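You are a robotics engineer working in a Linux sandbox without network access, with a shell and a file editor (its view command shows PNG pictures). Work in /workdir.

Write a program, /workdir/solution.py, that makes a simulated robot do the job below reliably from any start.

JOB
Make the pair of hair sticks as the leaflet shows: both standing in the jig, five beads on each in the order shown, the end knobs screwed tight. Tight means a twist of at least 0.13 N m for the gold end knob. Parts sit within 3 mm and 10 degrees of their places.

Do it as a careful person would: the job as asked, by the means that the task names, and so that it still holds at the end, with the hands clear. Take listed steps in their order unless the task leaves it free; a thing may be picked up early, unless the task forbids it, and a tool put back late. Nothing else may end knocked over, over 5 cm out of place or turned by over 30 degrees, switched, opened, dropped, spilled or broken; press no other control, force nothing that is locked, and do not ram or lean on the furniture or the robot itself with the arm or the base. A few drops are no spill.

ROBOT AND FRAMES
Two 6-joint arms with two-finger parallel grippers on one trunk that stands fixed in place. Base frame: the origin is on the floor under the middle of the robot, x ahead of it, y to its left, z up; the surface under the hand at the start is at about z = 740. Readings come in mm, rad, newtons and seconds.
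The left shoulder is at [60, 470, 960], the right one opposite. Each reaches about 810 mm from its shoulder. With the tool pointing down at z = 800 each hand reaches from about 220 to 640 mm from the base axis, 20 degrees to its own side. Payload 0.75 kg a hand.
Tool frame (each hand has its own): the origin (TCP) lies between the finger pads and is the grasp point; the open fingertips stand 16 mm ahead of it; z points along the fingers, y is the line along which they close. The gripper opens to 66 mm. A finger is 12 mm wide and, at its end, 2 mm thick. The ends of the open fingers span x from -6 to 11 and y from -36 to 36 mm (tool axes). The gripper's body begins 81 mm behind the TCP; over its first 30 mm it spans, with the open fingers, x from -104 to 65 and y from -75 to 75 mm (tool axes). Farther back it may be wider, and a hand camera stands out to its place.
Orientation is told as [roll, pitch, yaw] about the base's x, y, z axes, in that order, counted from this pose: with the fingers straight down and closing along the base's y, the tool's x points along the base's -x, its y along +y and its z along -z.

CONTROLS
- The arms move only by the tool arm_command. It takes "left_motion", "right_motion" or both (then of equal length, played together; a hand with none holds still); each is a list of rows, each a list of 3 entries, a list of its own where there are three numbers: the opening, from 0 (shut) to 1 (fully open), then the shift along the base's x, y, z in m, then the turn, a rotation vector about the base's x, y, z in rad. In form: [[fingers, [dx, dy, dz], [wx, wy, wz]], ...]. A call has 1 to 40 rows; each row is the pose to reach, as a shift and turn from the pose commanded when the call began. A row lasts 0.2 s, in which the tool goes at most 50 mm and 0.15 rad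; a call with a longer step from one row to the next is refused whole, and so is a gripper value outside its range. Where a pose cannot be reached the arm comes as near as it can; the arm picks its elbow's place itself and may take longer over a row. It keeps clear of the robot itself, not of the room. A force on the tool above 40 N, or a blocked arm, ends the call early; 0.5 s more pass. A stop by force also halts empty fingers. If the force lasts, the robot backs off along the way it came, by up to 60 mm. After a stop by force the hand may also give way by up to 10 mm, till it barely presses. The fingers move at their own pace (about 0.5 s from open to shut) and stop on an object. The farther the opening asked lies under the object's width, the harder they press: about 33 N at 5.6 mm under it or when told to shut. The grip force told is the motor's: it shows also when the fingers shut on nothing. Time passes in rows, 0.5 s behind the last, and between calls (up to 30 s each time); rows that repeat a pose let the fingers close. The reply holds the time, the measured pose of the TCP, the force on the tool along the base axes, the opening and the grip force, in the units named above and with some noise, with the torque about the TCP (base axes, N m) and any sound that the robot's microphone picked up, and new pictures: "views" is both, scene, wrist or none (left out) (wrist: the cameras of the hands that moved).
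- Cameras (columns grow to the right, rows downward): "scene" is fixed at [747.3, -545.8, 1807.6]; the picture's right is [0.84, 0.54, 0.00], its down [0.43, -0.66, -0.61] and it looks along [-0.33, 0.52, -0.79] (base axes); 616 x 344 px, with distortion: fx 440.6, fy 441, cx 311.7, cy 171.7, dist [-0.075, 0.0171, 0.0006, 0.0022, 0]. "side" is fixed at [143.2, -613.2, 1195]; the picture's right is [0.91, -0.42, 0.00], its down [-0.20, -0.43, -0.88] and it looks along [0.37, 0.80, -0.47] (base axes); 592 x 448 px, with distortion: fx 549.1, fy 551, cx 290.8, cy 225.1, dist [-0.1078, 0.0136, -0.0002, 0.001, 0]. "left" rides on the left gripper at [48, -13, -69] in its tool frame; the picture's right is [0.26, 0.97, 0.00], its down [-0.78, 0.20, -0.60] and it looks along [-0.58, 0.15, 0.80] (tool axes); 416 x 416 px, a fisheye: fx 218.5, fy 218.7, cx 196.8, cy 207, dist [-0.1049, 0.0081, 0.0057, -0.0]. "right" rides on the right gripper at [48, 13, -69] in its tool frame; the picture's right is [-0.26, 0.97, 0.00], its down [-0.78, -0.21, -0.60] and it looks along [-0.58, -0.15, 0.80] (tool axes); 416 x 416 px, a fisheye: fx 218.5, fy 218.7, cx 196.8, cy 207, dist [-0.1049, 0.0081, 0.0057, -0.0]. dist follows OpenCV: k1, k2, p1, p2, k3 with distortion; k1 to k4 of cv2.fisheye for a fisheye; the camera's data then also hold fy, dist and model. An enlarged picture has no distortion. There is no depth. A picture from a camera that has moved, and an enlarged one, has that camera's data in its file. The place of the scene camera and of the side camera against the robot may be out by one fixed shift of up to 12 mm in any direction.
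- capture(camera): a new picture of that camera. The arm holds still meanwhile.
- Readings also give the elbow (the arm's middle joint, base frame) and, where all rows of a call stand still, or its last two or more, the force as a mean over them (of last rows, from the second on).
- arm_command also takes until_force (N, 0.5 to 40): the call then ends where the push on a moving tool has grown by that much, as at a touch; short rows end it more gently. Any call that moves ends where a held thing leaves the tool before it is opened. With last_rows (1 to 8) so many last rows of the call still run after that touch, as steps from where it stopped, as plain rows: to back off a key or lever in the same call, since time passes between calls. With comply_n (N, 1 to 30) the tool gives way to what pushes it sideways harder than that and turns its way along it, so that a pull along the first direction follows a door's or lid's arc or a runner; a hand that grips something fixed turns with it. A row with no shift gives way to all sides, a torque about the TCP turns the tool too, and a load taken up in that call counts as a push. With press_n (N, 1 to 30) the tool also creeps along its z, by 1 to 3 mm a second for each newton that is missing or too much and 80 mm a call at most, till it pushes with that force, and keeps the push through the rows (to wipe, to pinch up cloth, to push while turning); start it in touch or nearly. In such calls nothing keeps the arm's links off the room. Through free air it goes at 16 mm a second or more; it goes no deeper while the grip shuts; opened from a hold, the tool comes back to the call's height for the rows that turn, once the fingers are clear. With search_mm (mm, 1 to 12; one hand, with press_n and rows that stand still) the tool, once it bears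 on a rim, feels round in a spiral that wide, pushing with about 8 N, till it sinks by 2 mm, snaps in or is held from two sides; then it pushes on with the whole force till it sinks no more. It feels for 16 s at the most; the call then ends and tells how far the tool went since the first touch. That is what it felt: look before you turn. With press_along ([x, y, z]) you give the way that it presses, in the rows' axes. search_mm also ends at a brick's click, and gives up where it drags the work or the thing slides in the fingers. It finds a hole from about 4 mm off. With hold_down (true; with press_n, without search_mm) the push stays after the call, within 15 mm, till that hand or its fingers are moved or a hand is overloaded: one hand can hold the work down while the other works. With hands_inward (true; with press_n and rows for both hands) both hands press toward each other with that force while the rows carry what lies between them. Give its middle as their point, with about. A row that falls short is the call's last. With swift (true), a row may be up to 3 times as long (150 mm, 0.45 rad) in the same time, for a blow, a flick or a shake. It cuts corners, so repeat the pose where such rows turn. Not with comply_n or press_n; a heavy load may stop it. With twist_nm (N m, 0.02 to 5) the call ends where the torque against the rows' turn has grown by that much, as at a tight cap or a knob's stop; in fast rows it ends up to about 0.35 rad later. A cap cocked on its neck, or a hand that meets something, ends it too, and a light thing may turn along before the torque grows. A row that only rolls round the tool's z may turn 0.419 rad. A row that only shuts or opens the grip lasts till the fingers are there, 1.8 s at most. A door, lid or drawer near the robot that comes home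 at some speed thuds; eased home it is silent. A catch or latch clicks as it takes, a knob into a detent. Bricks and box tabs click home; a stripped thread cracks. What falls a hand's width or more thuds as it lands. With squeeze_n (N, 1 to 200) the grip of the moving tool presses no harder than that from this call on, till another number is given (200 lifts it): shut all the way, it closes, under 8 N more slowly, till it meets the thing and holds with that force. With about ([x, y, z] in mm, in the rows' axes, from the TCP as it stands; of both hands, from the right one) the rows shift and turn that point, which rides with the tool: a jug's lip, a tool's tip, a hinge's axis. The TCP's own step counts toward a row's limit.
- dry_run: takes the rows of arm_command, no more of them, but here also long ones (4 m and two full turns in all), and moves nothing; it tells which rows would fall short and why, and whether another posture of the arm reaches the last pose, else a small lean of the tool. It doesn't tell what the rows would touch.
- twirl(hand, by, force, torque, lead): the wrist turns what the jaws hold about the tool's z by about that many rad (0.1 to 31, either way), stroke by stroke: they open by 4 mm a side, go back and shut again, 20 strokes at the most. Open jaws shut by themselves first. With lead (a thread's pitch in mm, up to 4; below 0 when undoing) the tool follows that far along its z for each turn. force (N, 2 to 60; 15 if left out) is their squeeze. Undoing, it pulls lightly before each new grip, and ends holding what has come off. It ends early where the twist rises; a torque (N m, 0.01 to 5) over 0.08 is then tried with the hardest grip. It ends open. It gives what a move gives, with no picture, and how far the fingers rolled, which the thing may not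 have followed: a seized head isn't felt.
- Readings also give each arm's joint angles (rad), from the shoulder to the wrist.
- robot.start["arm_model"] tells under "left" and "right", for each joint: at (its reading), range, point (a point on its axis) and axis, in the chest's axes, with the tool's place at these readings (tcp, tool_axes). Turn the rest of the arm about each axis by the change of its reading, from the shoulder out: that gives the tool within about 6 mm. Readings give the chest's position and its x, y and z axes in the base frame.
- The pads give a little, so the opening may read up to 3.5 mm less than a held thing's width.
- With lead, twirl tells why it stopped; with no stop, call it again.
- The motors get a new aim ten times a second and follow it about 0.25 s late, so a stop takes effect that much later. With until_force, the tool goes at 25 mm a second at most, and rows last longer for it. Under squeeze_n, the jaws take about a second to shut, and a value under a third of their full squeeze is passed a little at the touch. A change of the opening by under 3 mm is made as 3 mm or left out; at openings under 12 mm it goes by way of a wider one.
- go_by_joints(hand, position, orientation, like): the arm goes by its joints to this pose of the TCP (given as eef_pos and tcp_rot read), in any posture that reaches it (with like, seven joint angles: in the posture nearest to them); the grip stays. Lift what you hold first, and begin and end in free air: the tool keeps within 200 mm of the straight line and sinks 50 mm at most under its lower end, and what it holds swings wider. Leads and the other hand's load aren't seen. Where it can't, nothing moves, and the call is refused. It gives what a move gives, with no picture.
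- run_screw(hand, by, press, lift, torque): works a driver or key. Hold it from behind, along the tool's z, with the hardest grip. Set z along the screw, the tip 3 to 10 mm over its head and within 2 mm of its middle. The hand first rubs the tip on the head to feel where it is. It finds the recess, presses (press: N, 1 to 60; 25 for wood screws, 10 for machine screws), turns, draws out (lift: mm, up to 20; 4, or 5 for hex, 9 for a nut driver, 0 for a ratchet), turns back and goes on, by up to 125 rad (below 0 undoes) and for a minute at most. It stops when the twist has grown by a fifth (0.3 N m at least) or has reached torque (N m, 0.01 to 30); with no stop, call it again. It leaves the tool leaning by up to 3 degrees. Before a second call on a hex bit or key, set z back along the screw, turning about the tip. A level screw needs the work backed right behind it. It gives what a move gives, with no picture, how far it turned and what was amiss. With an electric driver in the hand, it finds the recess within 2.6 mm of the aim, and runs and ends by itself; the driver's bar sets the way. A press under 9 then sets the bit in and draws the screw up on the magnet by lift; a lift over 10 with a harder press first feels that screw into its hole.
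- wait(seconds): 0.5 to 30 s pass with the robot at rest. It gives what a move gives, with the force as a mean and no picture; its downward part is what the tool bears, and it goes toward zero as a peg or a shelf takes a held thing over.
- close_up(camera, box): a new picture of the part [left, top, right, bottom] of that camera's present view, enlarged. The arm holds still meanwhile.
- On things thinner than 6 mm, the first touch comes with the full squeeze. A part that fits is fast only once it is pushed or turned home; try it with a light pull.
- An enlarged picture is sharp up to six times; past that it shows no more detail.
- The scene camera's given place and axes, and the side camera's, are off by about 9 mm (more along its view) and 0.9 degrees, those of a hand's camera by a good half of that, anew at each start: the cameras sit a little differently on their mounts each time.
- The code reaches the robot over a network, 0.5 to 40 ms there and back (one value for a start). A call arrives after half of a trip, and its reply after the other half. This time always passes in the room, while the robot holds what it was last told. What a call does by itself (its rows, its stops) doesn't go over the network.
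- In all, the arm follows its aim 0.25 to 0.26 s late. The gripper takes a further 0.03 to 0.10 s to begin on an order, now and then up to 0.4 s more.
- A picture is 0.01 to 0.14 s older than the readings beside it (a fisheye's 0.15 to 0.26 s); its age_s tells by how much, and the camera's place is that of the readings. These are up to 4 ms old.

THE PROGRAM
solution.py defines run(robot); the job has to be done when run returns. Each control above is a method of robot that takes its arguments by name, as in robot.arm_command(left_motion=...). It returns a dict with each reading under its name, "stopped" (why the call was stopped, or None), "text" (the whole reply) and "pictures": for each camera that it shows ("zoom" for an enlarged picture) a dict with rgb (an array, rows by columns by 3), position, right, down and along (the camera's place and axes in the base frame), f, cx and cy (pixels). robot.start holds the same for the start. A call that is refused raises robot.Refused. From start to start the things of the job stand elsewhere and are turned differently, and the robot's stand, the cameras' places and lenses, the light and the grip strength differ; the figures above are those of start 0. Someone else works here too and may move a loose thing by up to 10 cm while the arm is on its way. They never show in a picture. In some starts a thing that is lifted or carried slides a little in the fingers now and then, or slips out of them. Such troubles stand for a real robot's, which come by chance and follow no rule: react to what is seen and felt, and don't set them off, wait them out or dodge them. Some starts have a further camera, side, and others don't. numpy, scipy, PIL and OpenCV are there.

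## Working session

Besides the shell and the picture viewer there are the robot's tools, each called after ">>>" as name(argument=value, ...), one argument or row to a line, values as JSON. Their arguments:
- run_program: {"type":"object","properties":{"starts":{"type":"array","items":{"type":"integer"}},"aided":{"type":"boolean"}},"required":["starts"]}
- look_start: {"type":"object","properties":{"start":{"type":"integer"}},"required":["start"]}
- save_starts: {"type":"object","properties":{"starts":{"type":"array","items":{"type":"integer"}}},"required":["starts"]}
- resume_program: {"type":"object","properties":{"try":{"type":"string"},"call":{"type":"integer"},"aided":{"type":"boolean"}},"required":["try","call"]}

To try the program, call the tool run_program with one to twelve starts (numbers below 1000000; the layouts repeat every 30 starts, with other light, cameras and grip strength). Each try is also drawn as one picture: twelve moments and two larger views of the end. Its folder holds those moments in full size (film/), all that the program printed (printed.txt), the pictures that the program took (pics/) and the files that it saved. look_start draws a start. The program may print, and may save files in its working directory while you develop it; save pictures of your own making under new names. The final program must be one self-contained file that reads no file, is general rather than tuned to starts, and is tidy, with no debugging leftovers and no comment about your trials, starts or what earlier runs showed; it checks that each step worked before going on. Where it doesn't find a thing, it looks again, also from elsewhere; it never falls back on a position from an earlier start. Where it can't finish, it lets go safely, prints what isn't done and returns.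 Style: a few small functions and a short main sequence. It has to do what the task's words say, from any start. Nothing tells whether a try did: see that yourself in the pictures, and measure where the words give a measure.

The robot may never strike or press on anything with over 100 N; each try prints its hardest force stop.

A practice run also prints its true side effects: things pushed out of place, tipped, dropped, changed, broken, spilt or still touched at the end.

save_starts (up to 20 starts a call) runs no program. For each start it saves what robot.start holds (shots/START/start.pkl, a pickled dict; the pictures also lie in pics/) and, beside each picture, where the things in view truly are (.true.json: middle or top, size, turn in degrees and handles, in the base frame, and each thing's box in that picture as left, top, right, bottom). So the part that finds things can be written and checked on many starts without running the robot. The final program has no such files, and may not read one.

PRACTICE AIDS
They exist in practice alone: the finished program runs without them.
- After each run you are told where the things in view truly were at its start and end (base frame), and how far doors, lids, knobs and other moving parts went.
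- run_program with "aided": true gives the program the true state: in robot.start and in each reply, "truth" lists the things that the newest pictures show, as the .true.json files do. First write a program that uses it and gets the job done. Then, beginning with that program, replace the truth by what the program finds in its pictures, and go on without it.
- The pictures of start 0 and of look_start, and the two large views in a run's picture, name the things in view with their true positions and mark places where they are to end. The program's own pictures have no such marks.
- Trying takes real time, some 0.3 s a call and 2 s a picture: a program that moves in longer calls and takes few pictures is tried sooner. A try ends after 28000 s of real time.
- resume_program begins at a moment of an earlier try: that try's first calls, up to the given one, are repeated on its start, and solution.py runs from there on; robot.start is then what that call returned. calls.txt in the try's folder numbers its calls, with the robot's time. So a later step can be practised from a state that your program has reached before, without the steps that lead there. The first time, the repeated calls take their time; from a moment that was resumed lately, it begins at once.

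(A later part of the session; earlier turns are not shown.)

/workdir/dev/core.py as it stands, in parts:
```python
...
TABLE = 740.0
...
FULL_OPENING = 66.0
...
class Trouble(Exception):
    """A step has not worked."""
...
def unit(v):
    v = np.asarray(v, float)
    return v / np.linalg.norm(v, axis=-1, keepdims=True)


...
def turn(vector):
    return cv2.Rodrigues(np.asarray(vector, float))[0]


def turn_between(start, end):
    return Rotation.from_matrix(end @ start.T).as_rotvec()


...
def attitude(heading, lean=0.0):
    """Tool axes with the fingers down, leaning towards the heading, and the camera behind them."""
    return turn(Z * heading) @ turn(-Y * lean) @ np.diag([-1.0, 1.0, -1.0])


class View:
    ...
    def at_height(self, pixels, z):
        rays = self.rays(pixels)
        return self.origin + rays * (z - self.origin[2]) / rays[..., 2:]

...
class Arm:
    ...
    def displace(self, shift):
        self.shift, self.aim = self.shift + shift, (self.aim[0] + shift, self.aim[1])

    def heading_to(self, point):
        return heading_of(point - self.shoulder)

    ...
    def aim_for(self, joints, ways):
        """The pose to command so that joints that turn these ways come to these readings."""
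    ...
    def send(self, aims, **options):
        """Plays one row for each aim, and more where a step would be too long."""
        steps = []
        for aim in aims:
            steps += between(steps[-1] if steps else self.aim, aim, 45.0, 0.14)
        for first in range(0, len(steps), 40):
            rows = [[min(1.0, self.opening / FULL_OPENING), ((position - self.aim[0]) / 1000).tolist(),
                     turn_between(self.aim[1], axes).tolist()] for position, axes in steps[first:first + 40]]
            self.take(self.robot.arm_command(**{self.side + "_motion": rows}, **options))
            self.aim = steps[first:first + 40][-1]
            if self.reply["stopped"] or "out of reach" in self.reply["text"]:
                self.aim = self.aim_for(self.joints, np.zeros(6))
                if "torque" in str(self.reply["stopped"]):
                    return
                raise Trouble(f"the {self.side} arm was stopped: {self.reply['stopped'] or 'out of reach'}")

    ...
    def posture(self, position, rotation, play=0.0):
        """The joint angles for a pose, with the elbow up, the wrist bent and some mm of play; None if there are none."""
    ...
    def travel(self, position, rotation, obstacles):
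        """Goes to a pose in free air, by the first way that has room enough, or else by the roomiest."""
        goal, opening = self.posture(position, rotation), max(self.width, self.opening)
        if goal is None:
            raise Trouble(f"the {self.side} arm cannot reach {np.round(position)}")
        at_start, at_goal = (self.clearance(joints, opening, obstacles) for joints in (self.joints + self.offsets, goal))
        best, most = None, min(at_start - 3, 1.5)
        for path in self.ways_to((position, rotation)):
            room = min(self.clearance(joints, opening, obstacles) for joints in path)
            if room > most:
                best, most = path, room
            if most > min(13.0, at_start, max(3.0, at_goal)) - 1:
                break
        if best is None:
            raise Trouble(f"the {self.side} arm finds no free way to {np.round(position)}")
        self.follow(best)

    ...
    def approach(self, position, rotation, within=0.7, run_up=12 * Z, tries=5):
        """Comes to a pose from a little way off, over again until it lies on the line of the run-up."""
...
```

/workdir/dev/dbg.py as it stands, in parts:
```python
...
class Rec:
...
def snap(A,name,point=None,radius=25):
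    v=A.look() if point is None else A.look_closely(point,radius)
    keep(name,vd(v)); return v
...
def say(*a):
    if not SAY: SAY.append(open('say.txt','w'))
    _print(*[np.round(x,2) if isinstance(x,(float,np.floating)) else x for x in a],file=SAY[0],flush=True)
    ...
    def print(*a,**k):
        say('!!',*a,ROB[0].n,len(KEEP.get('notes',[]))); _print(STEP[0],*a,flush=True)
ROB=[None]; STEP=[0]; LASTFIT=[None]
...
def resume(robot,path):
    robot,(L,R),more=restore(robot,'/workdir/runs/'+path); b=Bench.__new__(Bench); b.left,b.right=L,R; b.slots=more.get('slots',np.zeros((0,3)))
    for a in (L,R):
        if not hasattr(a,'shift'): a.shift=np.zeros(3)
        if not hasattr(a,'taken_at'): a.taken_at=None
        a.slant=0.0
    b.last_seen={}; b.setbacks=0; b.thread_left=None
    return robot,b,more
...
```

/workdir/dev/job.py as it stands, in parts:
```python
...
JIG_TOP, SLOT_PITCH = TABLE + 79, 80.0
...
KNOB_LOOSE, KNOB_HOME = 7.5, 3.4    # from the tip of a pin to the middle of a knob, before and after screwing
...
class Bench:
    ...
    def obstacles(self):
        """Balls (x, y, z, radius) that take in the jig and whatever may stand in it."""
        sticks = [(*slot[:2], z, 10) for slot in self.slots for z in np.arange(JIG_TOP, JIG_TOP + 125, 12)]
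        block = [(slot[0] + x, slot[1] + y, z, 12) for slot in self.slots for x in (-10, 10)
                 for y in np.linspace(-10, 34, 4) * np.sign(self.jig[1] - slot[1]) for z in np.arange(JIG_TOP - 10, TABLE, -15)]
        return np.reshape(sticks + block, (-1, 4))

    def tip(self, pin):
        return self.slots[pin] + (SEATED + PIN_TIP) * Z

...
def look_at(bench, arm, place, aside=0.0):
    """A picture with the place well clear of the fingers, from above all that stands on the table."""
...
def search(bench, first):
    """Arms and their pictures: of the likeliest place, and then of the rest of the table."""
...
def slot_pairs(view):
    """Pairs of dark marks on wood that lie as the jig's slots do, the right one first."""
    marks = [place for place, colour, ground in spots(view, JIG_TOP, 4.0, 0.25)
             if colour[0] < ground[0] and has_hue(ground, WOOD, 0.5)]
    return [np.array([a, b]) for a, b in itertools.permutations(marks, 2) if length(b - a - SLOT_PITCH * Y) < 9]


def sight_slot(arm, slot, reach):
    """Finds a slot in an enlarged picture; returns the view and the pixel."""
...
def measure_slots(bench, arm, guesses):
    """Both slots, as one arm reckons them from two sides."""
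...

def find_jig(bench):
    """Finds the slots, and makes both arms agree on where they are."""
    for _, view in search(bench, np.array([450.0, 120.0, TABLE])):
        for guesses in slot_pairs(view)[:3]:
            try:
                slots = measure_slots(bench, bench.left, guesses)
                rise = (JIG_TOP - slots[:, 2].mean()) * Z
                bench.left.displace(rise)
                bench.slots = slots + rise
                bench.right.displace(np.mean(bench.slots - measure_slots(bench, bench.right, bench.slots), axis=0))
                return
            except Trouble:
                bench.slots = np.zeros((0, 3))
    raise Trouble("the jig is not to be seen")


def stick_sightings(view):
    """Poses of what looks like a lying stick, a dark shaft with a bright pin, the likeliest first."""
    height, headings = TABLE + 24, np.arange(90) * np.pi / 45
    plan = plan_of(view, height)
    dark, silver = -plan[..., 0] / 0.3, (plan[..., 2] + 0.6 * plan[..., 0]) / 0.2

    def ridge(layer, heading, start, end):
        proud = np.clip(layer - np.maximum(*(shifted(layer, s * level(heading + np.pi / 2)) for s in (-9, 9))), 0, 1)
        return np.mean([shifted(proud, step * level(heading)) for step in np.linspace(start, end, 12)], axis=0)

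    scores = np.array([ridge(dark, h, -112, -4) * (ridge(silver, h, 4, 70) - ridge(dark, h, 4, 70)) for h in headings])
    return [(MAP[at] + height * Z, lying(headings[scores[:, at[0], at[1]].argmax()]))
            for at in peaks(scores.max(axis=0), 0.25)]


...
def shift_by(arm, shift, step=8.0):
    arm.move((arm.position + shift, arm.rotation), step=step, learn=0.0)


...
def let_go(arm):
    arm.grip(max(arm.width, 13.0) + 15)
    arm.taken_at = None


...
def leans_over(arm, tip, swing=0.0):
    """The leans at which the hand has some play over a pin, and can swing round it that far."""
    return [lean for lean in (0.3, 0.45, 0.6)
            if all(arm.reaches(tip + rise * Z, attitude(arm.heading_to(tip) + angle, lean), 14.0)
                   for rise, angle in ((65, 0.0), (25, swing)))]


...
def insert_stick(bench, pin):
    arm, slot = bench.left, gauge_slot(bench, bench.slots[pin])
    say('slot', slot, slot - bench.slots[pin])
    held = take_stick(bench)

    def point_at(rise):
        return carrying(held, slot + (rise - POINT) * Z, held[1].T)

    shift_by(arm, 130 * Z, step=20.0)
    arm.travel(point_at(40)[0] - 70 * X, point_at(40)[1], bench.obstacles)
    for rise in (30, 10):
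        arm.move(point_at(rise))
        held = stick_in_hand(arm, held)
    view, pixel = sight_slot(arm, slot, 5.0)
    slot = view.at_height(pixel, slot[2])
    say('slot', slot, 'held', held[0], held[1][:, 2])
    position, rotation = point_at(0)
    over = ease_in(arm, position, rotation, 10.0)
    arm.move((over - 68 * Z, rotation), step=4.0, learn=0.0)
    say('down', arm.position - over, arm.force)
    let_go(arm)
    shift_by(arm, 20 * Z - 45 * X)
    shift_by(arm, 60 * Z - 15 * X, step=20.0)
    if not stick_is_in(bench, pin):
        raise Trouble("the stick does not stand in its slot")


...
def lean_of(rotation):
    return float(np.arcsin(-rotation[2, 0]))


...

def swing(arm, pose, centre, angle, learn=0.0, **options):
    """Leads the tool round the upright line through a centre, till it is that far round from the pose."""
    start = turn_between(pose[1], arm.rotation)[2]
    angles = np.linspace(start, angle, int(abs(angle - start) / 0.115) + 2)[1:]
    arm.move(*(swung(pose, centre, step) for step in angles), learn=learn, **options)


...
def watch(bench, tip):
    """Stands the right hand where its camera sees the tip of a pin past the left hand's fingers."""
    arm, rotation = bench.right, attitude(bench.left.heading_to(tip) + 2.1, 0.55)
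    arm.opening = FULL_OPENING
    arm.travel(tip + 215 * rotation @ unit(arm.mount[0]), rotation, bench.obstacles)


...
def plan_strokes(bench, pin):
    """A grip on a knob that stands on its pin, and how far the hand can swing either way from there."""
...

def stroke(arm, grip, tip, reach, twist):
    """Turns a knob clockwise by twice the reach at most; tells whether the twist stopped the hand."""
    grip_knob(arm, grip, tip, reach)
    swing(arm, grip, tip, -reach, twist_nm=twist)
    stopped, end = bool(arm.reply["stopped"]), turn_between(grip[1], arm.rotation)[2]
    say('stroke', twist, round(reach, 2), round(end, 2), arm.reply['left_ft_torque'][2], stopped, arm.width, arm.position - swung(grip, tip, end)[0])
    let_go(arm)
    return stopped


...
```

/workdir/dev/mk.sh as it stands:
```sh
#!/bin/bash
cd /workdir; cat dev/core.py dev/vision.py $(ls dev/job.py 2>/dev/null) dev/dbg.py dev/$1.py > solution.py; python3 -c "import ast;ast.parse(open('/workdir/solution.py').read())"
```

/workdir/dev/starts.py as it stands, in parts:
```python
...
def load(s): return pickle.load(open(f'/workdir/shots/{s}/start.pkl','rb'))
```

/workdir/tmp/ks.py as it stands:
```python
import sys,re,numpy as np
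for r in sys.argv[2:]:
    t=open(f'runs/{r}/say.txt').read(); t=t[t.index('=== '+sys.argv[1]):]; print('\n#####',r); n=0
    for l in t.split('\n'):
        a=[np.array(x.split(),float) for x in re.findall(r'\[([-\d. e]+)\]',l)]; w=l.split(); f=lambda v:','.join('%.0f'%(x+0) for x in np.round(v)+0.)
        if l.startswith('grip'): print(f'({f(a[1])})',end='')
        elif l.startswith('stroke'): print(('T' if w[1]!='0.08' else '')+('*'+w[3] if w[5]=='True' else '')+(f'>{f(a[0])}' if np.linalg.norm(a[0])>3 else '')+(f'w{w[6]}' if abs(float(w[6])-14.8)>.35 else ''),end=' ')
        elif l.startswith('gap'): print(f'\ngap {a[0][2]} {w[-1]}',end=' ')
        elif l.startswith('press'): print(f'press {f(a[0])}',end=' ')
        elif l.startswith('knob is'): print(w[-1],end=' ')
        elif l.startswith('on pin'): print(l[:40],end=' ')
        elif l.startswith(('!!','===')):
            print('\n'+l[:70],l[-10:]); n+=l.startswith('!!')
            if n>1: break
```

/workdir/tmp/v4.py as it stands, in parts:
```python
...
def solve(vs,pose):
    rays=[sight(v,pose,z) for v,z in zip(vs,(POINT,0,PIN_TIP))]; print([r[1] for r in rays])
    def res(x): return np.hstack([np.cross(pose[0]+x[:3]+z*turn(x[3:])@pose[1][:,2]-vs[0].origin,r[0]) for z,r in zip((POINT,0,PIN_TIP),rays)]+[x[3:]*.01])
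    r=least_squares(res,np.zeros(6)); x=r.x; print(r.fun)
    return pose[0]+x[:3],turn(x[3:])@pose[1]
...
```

```bash
cd /workdir; python3 - <<'EOF'
p='/workdir/dev/job.py'; s=open(p).read()
def rep(a,b):
    global s
    assert s.count(a)==1,(s.count(a),a); s=s.replace(a,b)
a=s.index("def find_jig(bench):"); b=s.index("def stick_sightings(view):")
s=s[:a]+'''def confirm_slots(bench, arm, candidates):
    for guesses in candidates:
        with suppress(Trouble):
            return measure_slots(bench, arm, guesses)
    raise Trouble("the slots of the jig are not to be seen")


def share_frame(bench, by_left, by_right):
    """Finds the offsets of the two base joints: they are those with which both arms reckon the jig in one place."""
    arms, jigs = (bench.left, bench.right), (by_left.mean(axis=0), by_right.mean(axis=0))
    left, right = (np.cross(arm.axes[0], jig - arm.points[0]) for arm, jig in zip(arms, jigs))
    angles = np.linalg.solve(np.column_stack([left, -right])[:2], (jigs[1] - jigs[0])[:2])
    say('frames', jigs[0], jigs[1], angles * 1000)
    if abs(angles).max() > 0.1:
        raise Trouble("the arms do not agree on where the jig is")
    for arm, jig, angle in zip(arms, jigs, angles):
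        arm.offsets[0] += angle
        arm.displace((JIG_TOP - jig[2]) * Z)
    axis, point = bench.left.axes[0], bench.left.points[0]
    bench.slots = point + (by_left - point) @ turn(axis * angles[0]).T + (JIG_TOP - jigs[0][2]) * Z


def find_jig(bench):
    for _, view in search(bench, np.array([450.0, 120.0, TABLE])):
        with suppress(Trouble):
            by_left = confirm_slots(bench, bench.left, slot_pairs(view)[:3])
            seen = slot_pairs(look_at(bench, bench.right, by_left.mean(axis=0)))
            return share_frame(bench, by_left, confirm_slots(bench, bench.right, [by_left, *seen[:3]]))
    raise Trouble("the jig is not to be seen")


'''+s[b:]
rep('''    view, pixel = sight_slot(arm, slot, 5.0)
    slot = view.at_height(pixel, slot[2])
    say('slot', slot, 'held', held[0], held[1][:, 2])
''','')
rep('''                   for rise, angle in ((65, 0.0), (25, swing)))]
''','''                   for rise, angle in ((65, 0.0), (25, swing)))] or [0.7]
''')
rep('''    arm, rotation = bench.right, attitude(bench.left.heading_to(tip) + 2.1, 0.55)
    arm.opening = FULL_OPENING
    arm.travel(tip + 215 * rotation @ unit(arm.mount[0]), rotation, bench.obstacles)
''','''    arm = bench.right
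    for lean, distance in ((0.55, 215), (0.65, 250), (0.75, 300)):
        rotation = attitude(bench.left.heading_to(tip) + 2.1 - arm.slant / 8, lean)
        position = tip + distance * rotation @ unit(arm.mount[0])
        if arm.posture(position, rotation, play=3.0) is not None:
            break
    arm.opening = FULL_OPENING
    arm.travel(position, rotation, bench.obstacles)
''')
rep('''        """Balls (x, y, z, radius) that take in the jig and whatever may stand in it."""
        sticks = [(*slot[:2], z, 10) for slot in self.slots for z in np.arange(JIG_TOP, JIG_TOP + 125, 12)]''',
'''        """Balls (x, y, z, radius) that take in the jig and whatever may stand in it, less amply after setbacks."""
        radius = 10 - self.setbacks // 2
        sticks = [(*slot[:2], z, radius) for slot in self.slots for z in np.arange(JIG_TOP, JIG_TOP + 125, 12)]''')
rep('''def swing(arm, pose, centre, angle, learn=0.0, **options):''','''def swing(arm, pose, centre, angle, pace=0.115, learn=0.0, **options):''')
rep("int(abs(angle - start) / 0.115) + 2)[1:]","int(abs(angle - start) / pace) + 2)[1:]")
rep('''def stroke(arm, grip, tip, reach, twist):''','''def stroke(arm, grip, tip, reach, twist, pace=0.115):''')
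rep('''    swing(arm, grip, tip, -reach, twist_nm=twist)
    stopped, end = bool(arm.reply["stopped"]), turn_between(grip[1], arm.rotation)[2]''','''    swing(arm, grip, tip, -reach, pace, twist_nm=twist)
    stopped, end = "torque" in str(arm.reply["stopped"]), turn_between(grip[1], arm.rotation)[2]''')
open(p,'w').write(s)
p='/workdir/dev/core.py'; s=open(p).read()
rep('''                if "torque" in str(self.reply["stopped"]):
                    return''','''                if "twist_nm" in options and any(why in str(self.reply["stopped"]) for why in ("torque", "left the tool")):
                    return''')
rep('''        goal, opening = self.posture(position, rotation), max(self.width, self.opening)
        if goal is None:
            raise Trouble(f"the {self.side} arm cannot reach {np.round(position)}")
''','''        goal = self.posture(position, rotation)
        if goal is None:
            raise Trouble(f"the {self.side} arm cannot reach {np.round(position)}")
        if 0 < self.opening < self.width - 6:
            self.grip(self.opening)
        opening = max(self.width, self.opening)
''')
rep("best, most = None, min(at_start - 3, 1.5)","best, most = None, min(at_start - 3, 1.0)")
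open(p,'w').write(s)
EOF
cat > dev/e36.py <<'EOF'
CK={'124':('060_start124/ck_15.pkl',1),'137':('060_start137/ck_15.pkl',0)}[open('/workdir/tmp/which').read().strip()]
def main(robot):
    robot,bench,_=resume(robot,CK[0]); ROB[0]=robot
    arm=bench.left; pin=CK[1]; tip=bench.tip(pin)
    grip0,reach=plan_strokes(bench,pin); arm.opening=30.
    say('lean',lean_of(grip0[1]))
    arm.travel(grip0[0]+35*Z,grip0[1],bench.obstacles); arm.approach(*grip0)
    for drop in (0,2.5):
        grip=grip0[0]-drop*Z,grip0[1]; arm.approach(*grip)
        for size,pace in ((0.35,0.115),(0.2,0.04)):
            say('### drop',drop,size,pace)
            for tw in (0.135,0.135,0.135,0.17,0.17,0.2):
                stroke(arm,grip,tip,size,tw,pace)
EOF
dev/mk.sh e36; echo 124 > tmp/which; for s in 124 137; do python3 -c "
import pickle;print(pickle.load(open('runs/060_start$s/ck_15.pkl','rb'))[0])"; done; python3 tmp/ks.py 15 060_start124 | tail -14 | cut -c1-200
```

```text
1155
1350

##### 060_start124

=== 15 screwing on the left end knob 2149.8 950 192 .8 950 192
press 2,-1,-1 
gap 3.68 0.69 on pin [ 0.17 -0.18  2.14] 0.88 [ 4.74   True (0,-1,0) (0,-1,0) (0,-1,1) (0,0,1) (1,0,0) (0,-1,1) (0,0,1) (0,-1,-1) (1,1,0) (0,0,0) (0,0,0) (-1,0,1) (0,0,0) (0,1,-1) (0,-1,0) (0,0,0) (0,
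gap -0.61 0.58 (-1,0,1)
gap -0.92 0.54 
!! The fingers slipped on the seated end knob before they felt the ful . 1154 213
on pin [-0.09  0.66 -0.17] 0.89 [ 4.81   True 
!! END 2711.8 1156 214 8 1156 214
```

>>> resume_program(
  try="060_start124",
  call=1155,
)

```text
start 124: the program ran to its end; ended at 3105 s after 171 calls; force stops 0; side effects: none; picture: runs/061_start124/film.png
truly, at the start (base frame, mm): brown hair stick middle [388.0, 352.0, 764.0], turned 0.0 degrees; gold spacer bead middle [400.0, -145.0, 748.0], turned -75.0 degrees; pink barrel bead middle [327.0, -69.0, 751.0], turned -75.0 degrees; white pearl bead middle [460.0, -176.0, 752.0], turned -75.0 degrees; teal faceted bead middle [387.0, -100.0, 751.0], turned -75.0 degrees; purple drum bead middle [364.0, -202.0, 749.0], turned -75.0 degrees; brown hair stick middle [436.0, 352.0, 764.0], turned 0.0 degrees; gold spacer bead middle [424.0, -43.0, 748.0], turned -75.0 degrees; pink barrel bead middle [412.0, -189.0, 751.0], turned -75.0 degrees; white pearl bead middle [339.0, -113.0, 752.0], turned -75.0 degrees; teal faceted bead middle [351.0, -158.0, 751.0], turned -75.0 degrees; purple drum bead middle [436.0, -87.0, 749.0], turned -75.0 degrees; gold end knob middle [542.0, 374.0, 757.0], turned -90.0 degrees; gold end knob middle [542.0, 326.0, 757.0], turned -90.0 degrees; orange barrel bead middle [375.0, -56.0, 751.0], turned -75.0 degrees; bead tray middle [394.0, -122.0, 744.0], turned -75.0 degrees
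truly, at the end (base frame, mm): brown hair stick middle [472.0, 90.0, 841.0], turned 87.0 degrees; gold spacer bead middle [472.0, 89.0, 871.0], turned 61.0 degrees; pink barrel bead middle [473.0, 171.0, 883.0], turned 180.0 degrees; white pearl bead middle [473.0, 171.0, 898.0], turned -159.0 degrees; teal faceted bead middle [473.0, 171.0, 913.0], turned 179.0 degrees; purple drum bead middle [473.0, 170.0, 925.0], turned -162.0 degrees; brown hair stick middle [472.0, 170.0, 841.0], turned 92.0 degrees; gold spacer bead middle [473.0, 171.0, 871.0], turned 180.0 degrees; pink barrel bead middle [472.0, 89.0, 883.0], turned -47.0 degrees; white pearl bead middle [472.0, 90.0, 898.0], turned -80.0 degrees; teal faceted bead middle [472.0, 90.0, 913.0], turned -80.0 degrees; purple drum bead middle [472.0, 90.0, 925.0], turned -55.0 degrees; gold end knob middle [472.0, 90.0, 941.0], turned 131.0 degrees; gold end knob middle [472.0, 170.0, 941.0], turned -31.0 degrees; bandana middle [490.0, -440.0, 744.0], its own corners [[292.0, -536.0, 740.0], [545.0, -456.0, 744.0], [695.0, -390.0, 741.0], [385.0, -521.0, 741.0]], 60% lying open; bead tray middle [394.0, -123.0, 744.0], turned -75.0 degrees
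```

```bash
cd /workdir; grep -v "^grip" runs/061_start124/say.txt; grep "^stroke" runs/060_start124/say.txt | tail -28;  grep "grasp_force" runs/061_start124/log.txt | grep left | sort | uniq -c | sort -k3 -n | tail -5; echo 137 > tmp/which
```

```text
lean 0.3
### drop 0 0.35 0.12
stroke 0.14 0.35 -0.34 0.14 False 14.9 [-0.97 -1.36 -0.55]
stroke 0.14 0.35 -0.34 0.11 False 14.9 [-1.14 -0.78  0.79]
stroke 0.14 0.35 -0.34 0.17 False 14.9 [-1.03 -0.71 -0.96]
stroke 0.17 0.35 -0.34 0.17 False 14.9 [-1.61 -0.63  0.5 ]
stroke 0.17 0.35 -0.34 0.15 False 14.9 [-1.61 -0.86  0.18]
stroke 0.2 0.35 -0.34 0.12 False 14.9 [-1.6  -1.46 -0.57]
### drop 0 0.2 0.04
stroke 0.14 0.2 -0.19 0.18 False 14.7 [-1.46 -1.82 -0.15]
stroke 0.14 0.2 -0.17 0.14 True 14.7 [-0.89 -1.92  0.96]
stroke 0.14 0.2 -0.19 0.19 False 14.7 [-0.66 -2.05  0.77]
stroke 0.17 0.2 -0.19 0.23 False 14.7 [-0.85 -1.89  0.67]
stroke 0.17 0.2 -0.19 0.11 False 14.7 [-0.32 -2.66  0.36]
stroke 0.2 0.2 -0.19 0.15 False 14.7 [-0.54 -0.23  0.99]
### drop 2.5 0.35 0.12
stroke 0.14 0.35 -0.07 0.09 True 14.7 [-0.58  0.3   1.19]
stroke 0.14 0.35 -0.19 0.05 True 14.9 [ 0.86 -2.7  -0.79]
stroke 0.14 0.35 -0.16 0.08 True 14.7 [-1.67 -0.12 -0.34]
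stroke 0.17 0.35 -0.3 0.06 True 14.9 [-1.14  0.05 -1.86]
stroke 0.17 0.35 -0.34 0.11 False 14.9 [ 0.39 -1.95  0.83]
stroke 0.2 0.35 -0.34 0.16 False 15.0 [-0.95 -0.91  0.43]
### drop 2.5 0.2 0.04
stroke 0.14 0.2 -0.19 0.16 False 14.7 [-0.83 -0.81  1.14]
stroke 0.14 0.2 -0.18 0.14 True 14.7 [-0.85 -0.9   1.24]
stroke 0.14 0.2 -0.2 0.19 False 14.7 [-0.22 -0.99  1.15]
stroke 0.17 0.2 -0.19 0.16 False 14.7 [-0.1  -0.45  0.  ]
stroke 0.17 0.2 -0.19 0.13 False 14.7 [-0.51 -0.93  1.97]
stroke 0.2 0.2 -0.19 0.14 False 14.7 [-0.27 -0.84  0.77]
cpu 5.05
stroke 0.14 0.35 -0.34 0.1 False 14.7 [-0.82 -1.28 -0.7 ]
stroke 0.14 0.35 0.17 -0.05 True 14.9 [-0.27 -0.97  0.92]
stroke 0.14 0.35 -0.34 0.11 False 14.6 [-2.34  0.86  1.79]
stroke 0.08 1.4 -1.4 0.06 False 15.0 [-1.35 -2.43  0.14]
stroke 0.08 1.4 -1.4 0.02 False 14.7 [-1.31 -1.33  1.16]
stroke 0.08 1.4 -1.4 -0.05 False 15.0 [-0.8  -1.63  1.19]
stroke 0.08 1.4 -1.41 0.0 False 14.7 [-0.58 -1.51  1.29]
stroke 0.08 1.4 -1.41 -0.06 False 14.9 [-0.53 -1.1   1.37]
stroke 0.08 1.4 -1.41 0.09 False 15.0 [-0.81 -0.69  0.7 ]
stroke 0.08 1.4 -1.41 0.06 False 14.7 [-1.22 -0.94  1.55]
stroke 0.08 1.4 -1.4 0.01 False 15.0 [-0.93  0.11  0.23]
stroke 0.08 1.4 -1.41 0.0 False 14.7 [-1.24 -1.61  0.56]
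stroke 0.08 1.4 -1.41 0.06 False 14.9 [-0.69 -1.23  0.61]
stroke 0.08 1.4 -1.41 0.1 False 14.7 [-1.03 -1.2   0.28]
stroke 0.08 1.4 -1.4 0.04 False 14.7 [-0.5  -0.8   1.14]
stroke 0.08 0.95 -0.95 0.0 False 14.7 [-1.55 -1.51 -0.47]
stroke 0.08 0.35 -0.35 0.0 False 14.7 [-0.47 -1.56 -0.19]
stroke 0.08 0.35 -0.35 0.01 False 14.7 [-0.98 -1.21  0.33]
stroke 0.08 0.35 -0.34 0.14 False 14.9 [-0.75 -1.41 -0.01]
stroke 0.08 0.35 0.25 -0.02 True 14.9 [-1.11  0.71 -1.2 ]
stroke 0.08 0.35 -0.34 0.15 False 14.9 [-1.23 -1.24 -0.45]
stroke 0.08 0.35 -0.34 0.17 False 14.9 [-0.88 -1.41  1.05]
stroke 0.08 0.35 0.24 -0.02 True 14.9 [-1.26 -0.47  0.1 ]
stroke 0.08 0.35 0.24 0.03 True 14.9 [-0.92  0.6   1.23]
stroke 0.14 0.35 -0.34 0.19 False 15.0 [-0.39 -2.52 -0.96]
stroke 0.14 0.35 -0.34 0.1 False 14.9 [-1.42 -0.93  0.43]
stroke 0.14 0.35 -0.34 0.1 False 14.9 [-1.14 -2.24  0.14]
stroke 0.14 0.35 -0.34 0.2 False 14.9 [-0.74 -2.08  0.4 ]
      6 left_grasp_force: 33.1
      5 left_grasp_force: 33.2
      4 left_grasp_force: 33.3
      2 left_grasp_force: 33.4
      2 left_grasp_force: 33.5
```

>>> resume_program(
  try="060_start137",
  call=1350,
)

```text
start 137: the program ran to its end; ended at 3437 s after 195 calls; force stops 0; side effects: none; picture: runs/062_start137/film.png
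truly, at the start (base frame, mm): brown hair stick middle [338.0, 302.0, 764.0], turned 0.0 degrees; gold spacer bead middle [350.0, -136.0, 748.0], turned -119.0 degrees; pink barrel bead middle [350.0, -31.0, 751.0], turned -119.0 degrees; white pearl bead middle [372.0, -200.0, 752.0], turned -119.0 degrees; teal faceted bead middle [372.0, -95.0, 751.0], turned -119.0 degrees; purple drum bead middle [284.0, -152.0, 749.0], turned -119.0 degrees; brown hair stick middle [386.0, 302.0, 764.0], turned 0.0 degrees; gold spacer bead middle [438.0, -79.0, 748.0], turned -119.0 degrees; pink barrel bead middle [328.0, -176.0, 751.0], turned -119.0 degrees; white pearl bead middle [328.0, -71.0, 752.0], turned -119.0 degrees; teal faceted bead middle [306.0, -112.0, 751.0], turned -119.0 degrees; purple drum bead middle [416.0, -119.0, 749.0], turned -119.0 degrees; gold end knob middle [491.0, 331.0, 757.0], turned -88.0 degrees; gold end knob middle [492.0, 276.0, 757.0], turned -90.0 degrees; orange barrel bead middle [394.0, -55.0, 751.0], turned -119.0 degrees; bead tray middle [361.0, -116.0, 744.0], turned -119.0 degrees
truly, at the end (base frame, mm): brown hair stick middle [422.0, 40.0, 841.0], turned 89.0 degrees; gold spacer bead middle [421.0, 41.0, 871.0], turned -148.0 degrees; pink barrel bead middle [422.0, 121.0, 883.0], turned 177.0 degrees; white pearl bead middle [421.0, 40.0, 898.0], turned -151.0 degrees; teal faceted bead middle [422.0, 121.0, 913.0], turned -167.0 degrees; purple drum bead middle [421.0, 40.0, 925.0], turned -127.0 degrees; brown hair stick middle [422.0, 120.0, 841.0], turned 87.0 degrees; gold spacer bead middle [422.0, 121.0, 871.0], turned -111.0 degrees; pink barrel bead middle [421.0, 41.0, 883.0], turned -148.0 degrees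; white pearl bead middle [422.0, 121.0, 898.0], turned -126.0 degrees; teal faceted bead middle [421.0, 40.0, 913.0], turned -170.0 degrees; purple drum bead middle [422.0, 120.0, 925.0], turned -130.0 degrees; gold end knob middle [422.0, 40.0, 941.0], turned 136.0 degrees; gold end knob middle [422.0, 120.0, 941.0], turned -49.0 degrees; orange barrel bead middle [393.0, -58.0, 751.0], turned -119.0 degrees; green faceted bead middle [393.0, -163.0, 751.0], turned -119.0 degrees
```

```bash
cd /workdir; grep -v "^grip" runs/062_start137/say.txt; grep "grasp_force" runs/062_start137/log.txt | grep left | sort | uniq -c | sort -k3 -n | tail -2; grep -c "left the tool" runs/062_start137/log.txt; grep -m2 -i "torque.*grown\|stopped" runs/062_start137/log.txt; python3 - <<'EOF'
import glob,re
for f in sorted(glob.glob('/workdir/runs/060_*/say.txt')):
    s=open(f).read(); out=[]
    for part in s.split('=== 1')[-2:]:
        T=re.findall(r'stroke 0.14 \S+ (\S+) (\S+) (\S+)',part)
        out.append(' '.join(('S%+.1f'%float(e) if st=='True' else '%.2f'%float(t)) for e,t,st in T[-4:]))
    g=max(float(x) for x in re.findall(r'left_grasp_force: (\S+)',open(f.replace('say','log')).read()))
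    print(f.split('/')[-2],g,' | '.join(out))
EOF
```

```text
lean 0.3
### drop 0 0.35 0.12
stroke 0.14 0.35 -0.34 0.05 False 14.2 [ 0.19  1.28 -1.36]
stroke 0.14 0.35 0.05 -0.01 False 0.0 [-5.17 -1.64 -1.68]
stroke 0.14 0.35 -0.2 0.02 False 0.0 [ 1.27  4.93 -3.4 ]
stroke 0.17 0.35 -0.34 0.09 False 14.7 [0.4  1.3  0.28]
stroke 0.17 0.35 -0.34 0.14 False 14.7 [0.8  0.07 0.15]
stroke 0.2 0.35 -0.34 0.06 False 14.2 [0.12 0.87 0.1 ]
### drop 0 0.2 0.04
stroke 0.14 0.2 -0.11 -0.02 False 0.0 [-0.28  4.02  0.85]
stroke 0.14 0.2 -0.19 0.16 False 14.7 [0.18 0.64 0.46]
stroke 0.14 0.2 -0.13 0.05 True 14.7 [0.73 2.   1.03]
stroke 0.17 0.2 -0.19 0.14 False 14.7 [0.81 0.16 1.43]
stroke 0.17 0.2 -0.19 0.14 False 14.7 [0.26 0.1  1.3 ]
stroke 0.2 0.2 -0.19 0.1 False 14.2 [-0.67  1.13 -0.02]
### drop 2.5 0.35 0.12
stroke 0.14 0.35 -0.35 0.06 False 14.2 [ 0.96  1.27 -1.13]
stroke 0.14 0.35 -0.34 0.01 False 0.0 [ 4.44  7.03 -0.91]
stroke 0.14 0.35 -0.32 0.02 False 0.0 [-0.14  4.14 -1.34]
stroke 0.17 0.35 -0.34 0.07 False 14.9 [1.73 1.03 0.82]
stroke 0.17 0.35 -0.34 0.15 False 15.0 [ 1.54  0.71 -0.42]
stroke 0.2 0.35 -0.35 0.04 False 14.2 [ 1.13  0.95 -0.3 ]
### drop 2.5 0.2 0.04
stroke 0.14 0.2 -0.2 0.07 False 12.2 [1.05 2.63 0.29]
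stroke 0.14 0.2 -0.19 0.12 False 14.4 [-0.17  1.98  0.51]
stroke 0.14 0.2 -0.19 0.14 False 14.6 [0.01 1.85 0.45]
stroke 0.17 0.2 -0.19 0.13 False 14.7 [0.69 2.03 0.25]
stroke 0.17 0.2 -0.19 0.17 False 14.7 [0.81 1.79 0.88]
stroke 0.2 0.2 -0.19 0.16 False 14.7 [ 0.03  2.57 -0.12]
cpu 4.85
      2 left_grasp_force: 33.5
      1 left_grasp_force: 33.6
5
stopped in row 4 (left hand): the held thing left the tool; the commanded pose is now the measured one
stopped in row 6 (left hand): the held thing left the tool; the commanded pose is now the measured one
060_start120 33.8 0.09 S+0.2 S+0.2 S+0.2 | S+0.2 S+0.2 S+0.2 S+0.2
060_start124 33.9 S+0.2 0.10 S+0.2 0.11 | 0.19 0.10 0.10 0.20
060_start125 33.9 S+0.1 0.17 S+0.1 0.13 | 0.18 0.19 0.23 0.20
060_start132 32.8 S-0.3 S+0.2 S-0.3 S-0.2 | 0.06 S+0.1 S-0.2 S+0.0
060_start134 33.9 S+0.1 S+0.0 S+0.1 S+0.1 | S+0.1 S+0.2 S+0.1 S+0.2
060_start137 33.9 S+0.2 S+0.2 0.07 0.08 | 0.15 0.12 0.07 S+0.2
060_start140 33.9 S+0.2 S+0.2 S+0.2 0.12 | 
060_start145 33.8  | 
060_start146 30.1 0.08 S+0.2 S+0.1 0.16 | S+0.1 S+0.1 S+0.1 S+0.2
060_start147 33.8 0.14 S-0.0 0.14 0.14 | 0.17 0.22 S-0.3 0.09
060_start148 33.9 S+0.2 S+0.2 S+0.2 0.09 | 0.10 0.10 S-0.0 S+0.1
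060_start149 33.8 0.14 0.09 0.09 S+0.0 | 0.07 0.12 0.08 S+0.2
```

```bash
cd /workdir; cat > dev/e37.py <<'EOF'
def push(arm,name,depth,stop=3.0):
    p0=arm.position.copy(); aim=arm.aim; out=[]
    for d in np.arange(2,depth+1,2.):
        try: arm.send([(aim[0]-d*Z,aim[1])]*3)
        except Trouble as t: say(t); break
        f=arm.reply.get('left_mean force',arm.force)
        out.append('%.0f:%.1f/%.0f'%(d,arm.position[2]-p0[2],f[2]))
        if p0[2]-arm.position[2]>stop: break
    say(name,arm.width,arm.reply['left_grasp_force'],' '.join(out))
def main(robot):
    robot,bench,_=resume(robot,'060_start124/ck_15.pkl'); ROB[0]=robot
    arm=bench.left; tip=bench.tip(1)
    grip,reach=plan_strokes(bench,1); arm.opening=30.
    arm.travel(grip[0]+35*Z,grip[1],bench.obstacles)
    for k in range(2):
        arm.approach(*grip); push(arm,'free',14,5)
        arm.approach(*grip); arm.grip(0); push(arm,'tips',34); 
        arm.aim=arm.aim_for(arm.joints,np.zeros(6)); arm.send([arm.aim]*3); let_go(arm)
    shift_by(arm,45*Z)
    rot=attitude(0,1.25)
    for depth in (0,7):
        g=(tip+(KNOB_HOME+1.5)*Z-rot@(2,0,depth),rot)
        arm.opening=34.; arm.travel(g[0]+35*Z,g[1],bench.obstacles)
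        arm.approach(*g); push(arm,'free',14,4)
        arm.approach(*g); snap(arm,'side'); arm.grip(0); snap(arm,'side'); push(arm,'pads %d'%depth,34,2.5)
        arm.aim=arm.aim_for(arm.joints,np.zeros(6)); arm.send([arm.aim]*3); let_go(arm)
        arm.approach(*g)
        for tw in (0.135,0.2,0.3,0.4): stroke(arm,g,tip,0.2,tw,0.04)
        shift_by(arm,45*Z)
EOF
dev/mk.sh e37
```

```text
(no output)
```

>>> resume_program(
  try="060_start124",
  call=1155,
)

```text
start 124: the program crashed; ended at 2866 s after 91 calls; force stops 1, the hardest at 40 N; side effects: bead teal is still touched; picture: runs/063_start124/film.png
truly, at the start (base frame, mm): brown hair stick middle [388.0, 352.0, 764.0], turned 0.0 degrees; gold spacer bead middle [400.0, -145.0, 748.0], turned -75.0 degrees; pink barrel bead middle [327.0, -69.0, 751.0], turned -75.0 degrees; white pearl bead middle [460.0, -176.0, 752.0], turned -75.0 degrees; teal faceted bead middle [387.0, -100.0, 751.0], turned -75.0 degrees; purple drum bead middle [364.0, -202.0, 749.0], turned -75.0 degrees; brown hair stick middle [436.0, 352.0, 764.0], turned 0.0 degrees; gold spacer bead middle [424.0, -43.0, 748.0], turned -75.0 degrees; pink barrel bead middle [412.0, -189.0, 751.0], turned -75.0 degrees; white pearl bead middle [339.0, -113.0, 752.0], turned -75.0 degrees; teal faceted bead middle [351.0, -158.0, 751.0], turned -75.0 degrees; purple drum bead middle [436.0, -87.0, 749.0], turned -75.0 degrees; gold end knob middle [542.0, 374.0, 757.0], turned -90.0 degrees; gold end knob middle [542.0, 326.0, 757.0], turned -90.0 degrees; orange barrel bead middle [375.0, -56.0, 751.0], turned -75.0 degrees; bead tray middle [394.0, -122.0, 744.0], turned -75.0 degrees
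truly, at the end (base frame, mm): brown hair stick middle [472.0, 90.0, 841.0], turned 87.0 degrees; gold spacer bead middle [472.0, 89.0, 871.0], turned 61.0 degrees; pink barrel bead middle [474.0, 167.0, 883.0], turned -91.0 degrees; white pearl bead middle [475.0, 166.0, 898.0], turned -83.0 degrees; teal faceted bead middle [476.0, 165.0, 913.0], turned -107.0 degrees; purple drum bead middle [476.0, 165.0, 925.0], turned -101.0 degrees; brown hair stick middle [473.0, 168.0, 841.0], turned 89.0 degrees; gold spacer bead middle [474.0, 168.0, 871.0], turned -91.0 degrees; pink barrel bead middle [472.0, 89.0, 883.0], turned -47.0 degrees; white pearl bead middle [472.0, 90.0, 898.0], turned -80.0 degrees; teal faceted bead middle [472.0, 90.0, 913.0], turned -80.0 degrees; purple drum bead middle [472.0, 90.0, 925.0], turned -55.0 degrees; gold end knob middle [472.0, 90.0, 941.0], turned 131.0 degrees; gold end knob middle [476.0, 165.0, 940.0], turned -34.0 degrees; bandana middle [490.0, -440.0, 744.0], its own corners [[292.0, -536.0, 740.0], [545.0, -456.0, 744.0], [695.0, -390.0, 741.0], [385.0, -521.0, 741.0]], 60% lying open; bead tray middle [394.0, -123.0, 744.0], turned -75.0 degrees
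Traceback (most recent call last):
  File "solution.py", line 1669, in run
    try: main(robot)
         ~~~~^^^^^^^
  File "solution.py", line 1744, in main
    arm.approach(*g); push(arm,'free',14,4)
    ~~~~~~~~~~~~^^^^
  File "solution.py", line 352, in approach
    self.move((position, rotation), step=3.0, learn=1 / (1.3 + attempt))
    ~~~~~~~~~^^^^^^^^^^^^^^^^^^^^^^^^^^^^^^^^^^^^^^^^^^^^^^^^^^^^^^^^^^^
  File "solution.py", line 346, in move
    self.follow(self.route(poses, step), **options)
    ~~~~~~~~~~~^^^^^^^^^^^^^^^^^^^^^^^^^^^^^^^^^^^^
  File "solution.py", line 267, in follow
    self.send(aims + [aims[-1]] * 2 + [self.aim_for(path[-1], np.zeros(6))] * 3, **options)
    ~~~~~~~~~^^^^^^^^^^^^^^^^^^^^^^^^^^^^^^^^^^^^^^^^^^^^^^^^^^^^^^^^^^^^^^^^^^^^^^^^^^^^^^
  File "solution.py", line 259, in send
    raise Trouble(f"the {self.side} arm was stopped: {self.reply['stopped'] or 'out of reach'}")
<run_path>.Trouble: the left arm was stopped: stopped in row 14 (left hand): the force on the tool passed its limit at 40 N (the readings are from after the stop); the commanded pose is now the measured one
```

```bash
cd /workdir; cat runs/063_start124/say.txt
```

```text
free 29.8 0.1 2:0.1/-0 4:0.2/2 6:-0.7/2 8:-0.8/2 10:-2.6/2 12:-4.6/2 14:-6.2/2
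tips 14.7 32.9 2:-0.0/0 4:-0.1/3 6:-0.1/3 8:0.0/3 10:-0.1/6 12:0.1/7 14:-0.2/11 16:-0.4/12 18:-0.2/11 20:-0.4/14 22:-0.6/16 24:-0.4/16 26:-0.6/16 28:-0.7/17 30:-0.8/19 32:-0.9/19 34:-1.1/20
free 29.8 0.0 2:-1.5/3 4:-3.4/3 6:-6.0/2
tips 14.7 32.7 2:-0.1/2 4:-0.2/3 6:-0.5/7 8:-0.6/11 10:-0.5/11 12:-0.5/12 14:-0.7/14 16:-0.9/16 18:-0.9/15 20:-1.1/18 22:-1.2/18 24:-1.5/19 26:-2.8/20 28:-3.8/21
cpu 1.58
```

```bash
cd /workdir; grep -A12 "^--- 124[0-9]" runs/063_start124/log.txt | grep -v "right\|elbow\|mean\|grasp" | cut -c1-200 | tail -60
```

```text
left_eef_pos: [482.3, 201.8, 920.9]
left_tcp_rot: [-0.068, -1.195, 0.141]
left_wrist_force: [-14.4, 22.7, 2.1]
left_ft_torque: [-0.17, -0.07, -0.44]
left_gripper_width: 30.1
left_joint angles: [0.871, 0.379, 0.0, 2.028, -1.784, 0.876, 2.388]
--
--- 1241 arm_command {'left_motion': 7}
clock: 2850.7
left_eef_pos: [481.2, 202.4, 923.6]
left_tcp_rot: [0.028, -1.184, 0.042]
left_wrist_force: [-2.2, 15.8, -5.4]
left_ft_torque: [0.04, 0.12, 0.05]
left_gripper_width: 31.2
left_joint angles: [0.871, 0.367, 0.0, 2.026, -1.756, 0.867, 2.321]
--
--- 1242 arm_command {'left_motion': 18}
clock: 2854.8
left_eef_pos: [482.2, 202.0, 920.5]
left_tcp_rot: [-0.019, -1.199, 0.091]
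left_wrist_force: [-13.6, 25.2, 0.3]
left_ft_torque: [-0.08, -0.05, -0.46]
left_gripper_width: 30.1
left_joint angles: [0.871, 0.382, 0.0, 2.026, -1.785, 0.881, 2.37]
--
--- 1243 arm_command {'left_motion': 7}
clock: 2856.7
left_eef_pos: [481.9, 202.6, 922.4]
left_tcp_rot: [0.054, -1.185, 0.01]
left_wrist_force: [-9.4, 22.1, -8.7]
left_ft_torque: [0.2, 0.03, -0.43]
left_gripper_width: 30.7
left_joint angles: [0.867, 0.37, 0.0, 2.026, -1.768, 0.866, 2.32]
--
--- 1244 arm_command {'left_motion': 18}
clock: 2860.9
left_eef_pos: [482.4, 201.5, 920.9]
left_tcp_rot: [-0.005, -1.21, 0.075]
left_wrist_force: [-17.4, 24.5, 1.9]
left_ft_torque: [-0.11, -0.09, -0.36]
left_gripper_width: 29.8
left_joint angles: [0.873, 0.386, 0.0, 2.03, -1.799, 0.89, 2.379]
--
--- 1245 arm_command {'left_motion': 7}
clock: 2862.8
left_eef_pos: [482.0, 202.3, 922.6]
left_tcp_rot: [0.063, -1.192, 0.0]
left_wrist_force: [-5.8, 20.9, -8.1]
left_ft_torque: [0.12, 0.1, -0.31]
left_gripper_width: 30.6
left_joint angles: [0.869, 0.372, 0.0, 2.028, -1.777, 0.871, 2.325]
--
--- 1246 arm_command {'left_motion': 18}
clock: 2866.2
left_eef_pos: [485.4, 206.1, 921.8]
left_tcp_rot: [0.014, -1.204, 0.065]
left_wrist_force: [-2.2, 4.5, 1.3]
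left_ft_torque: [-0.09, -0.07, -0.12]
left_gripper_width: 32.6
left_joint angles: [0.86, 0.38, 0.0, 2.028, -1.792, 0.881, 2.361]
```

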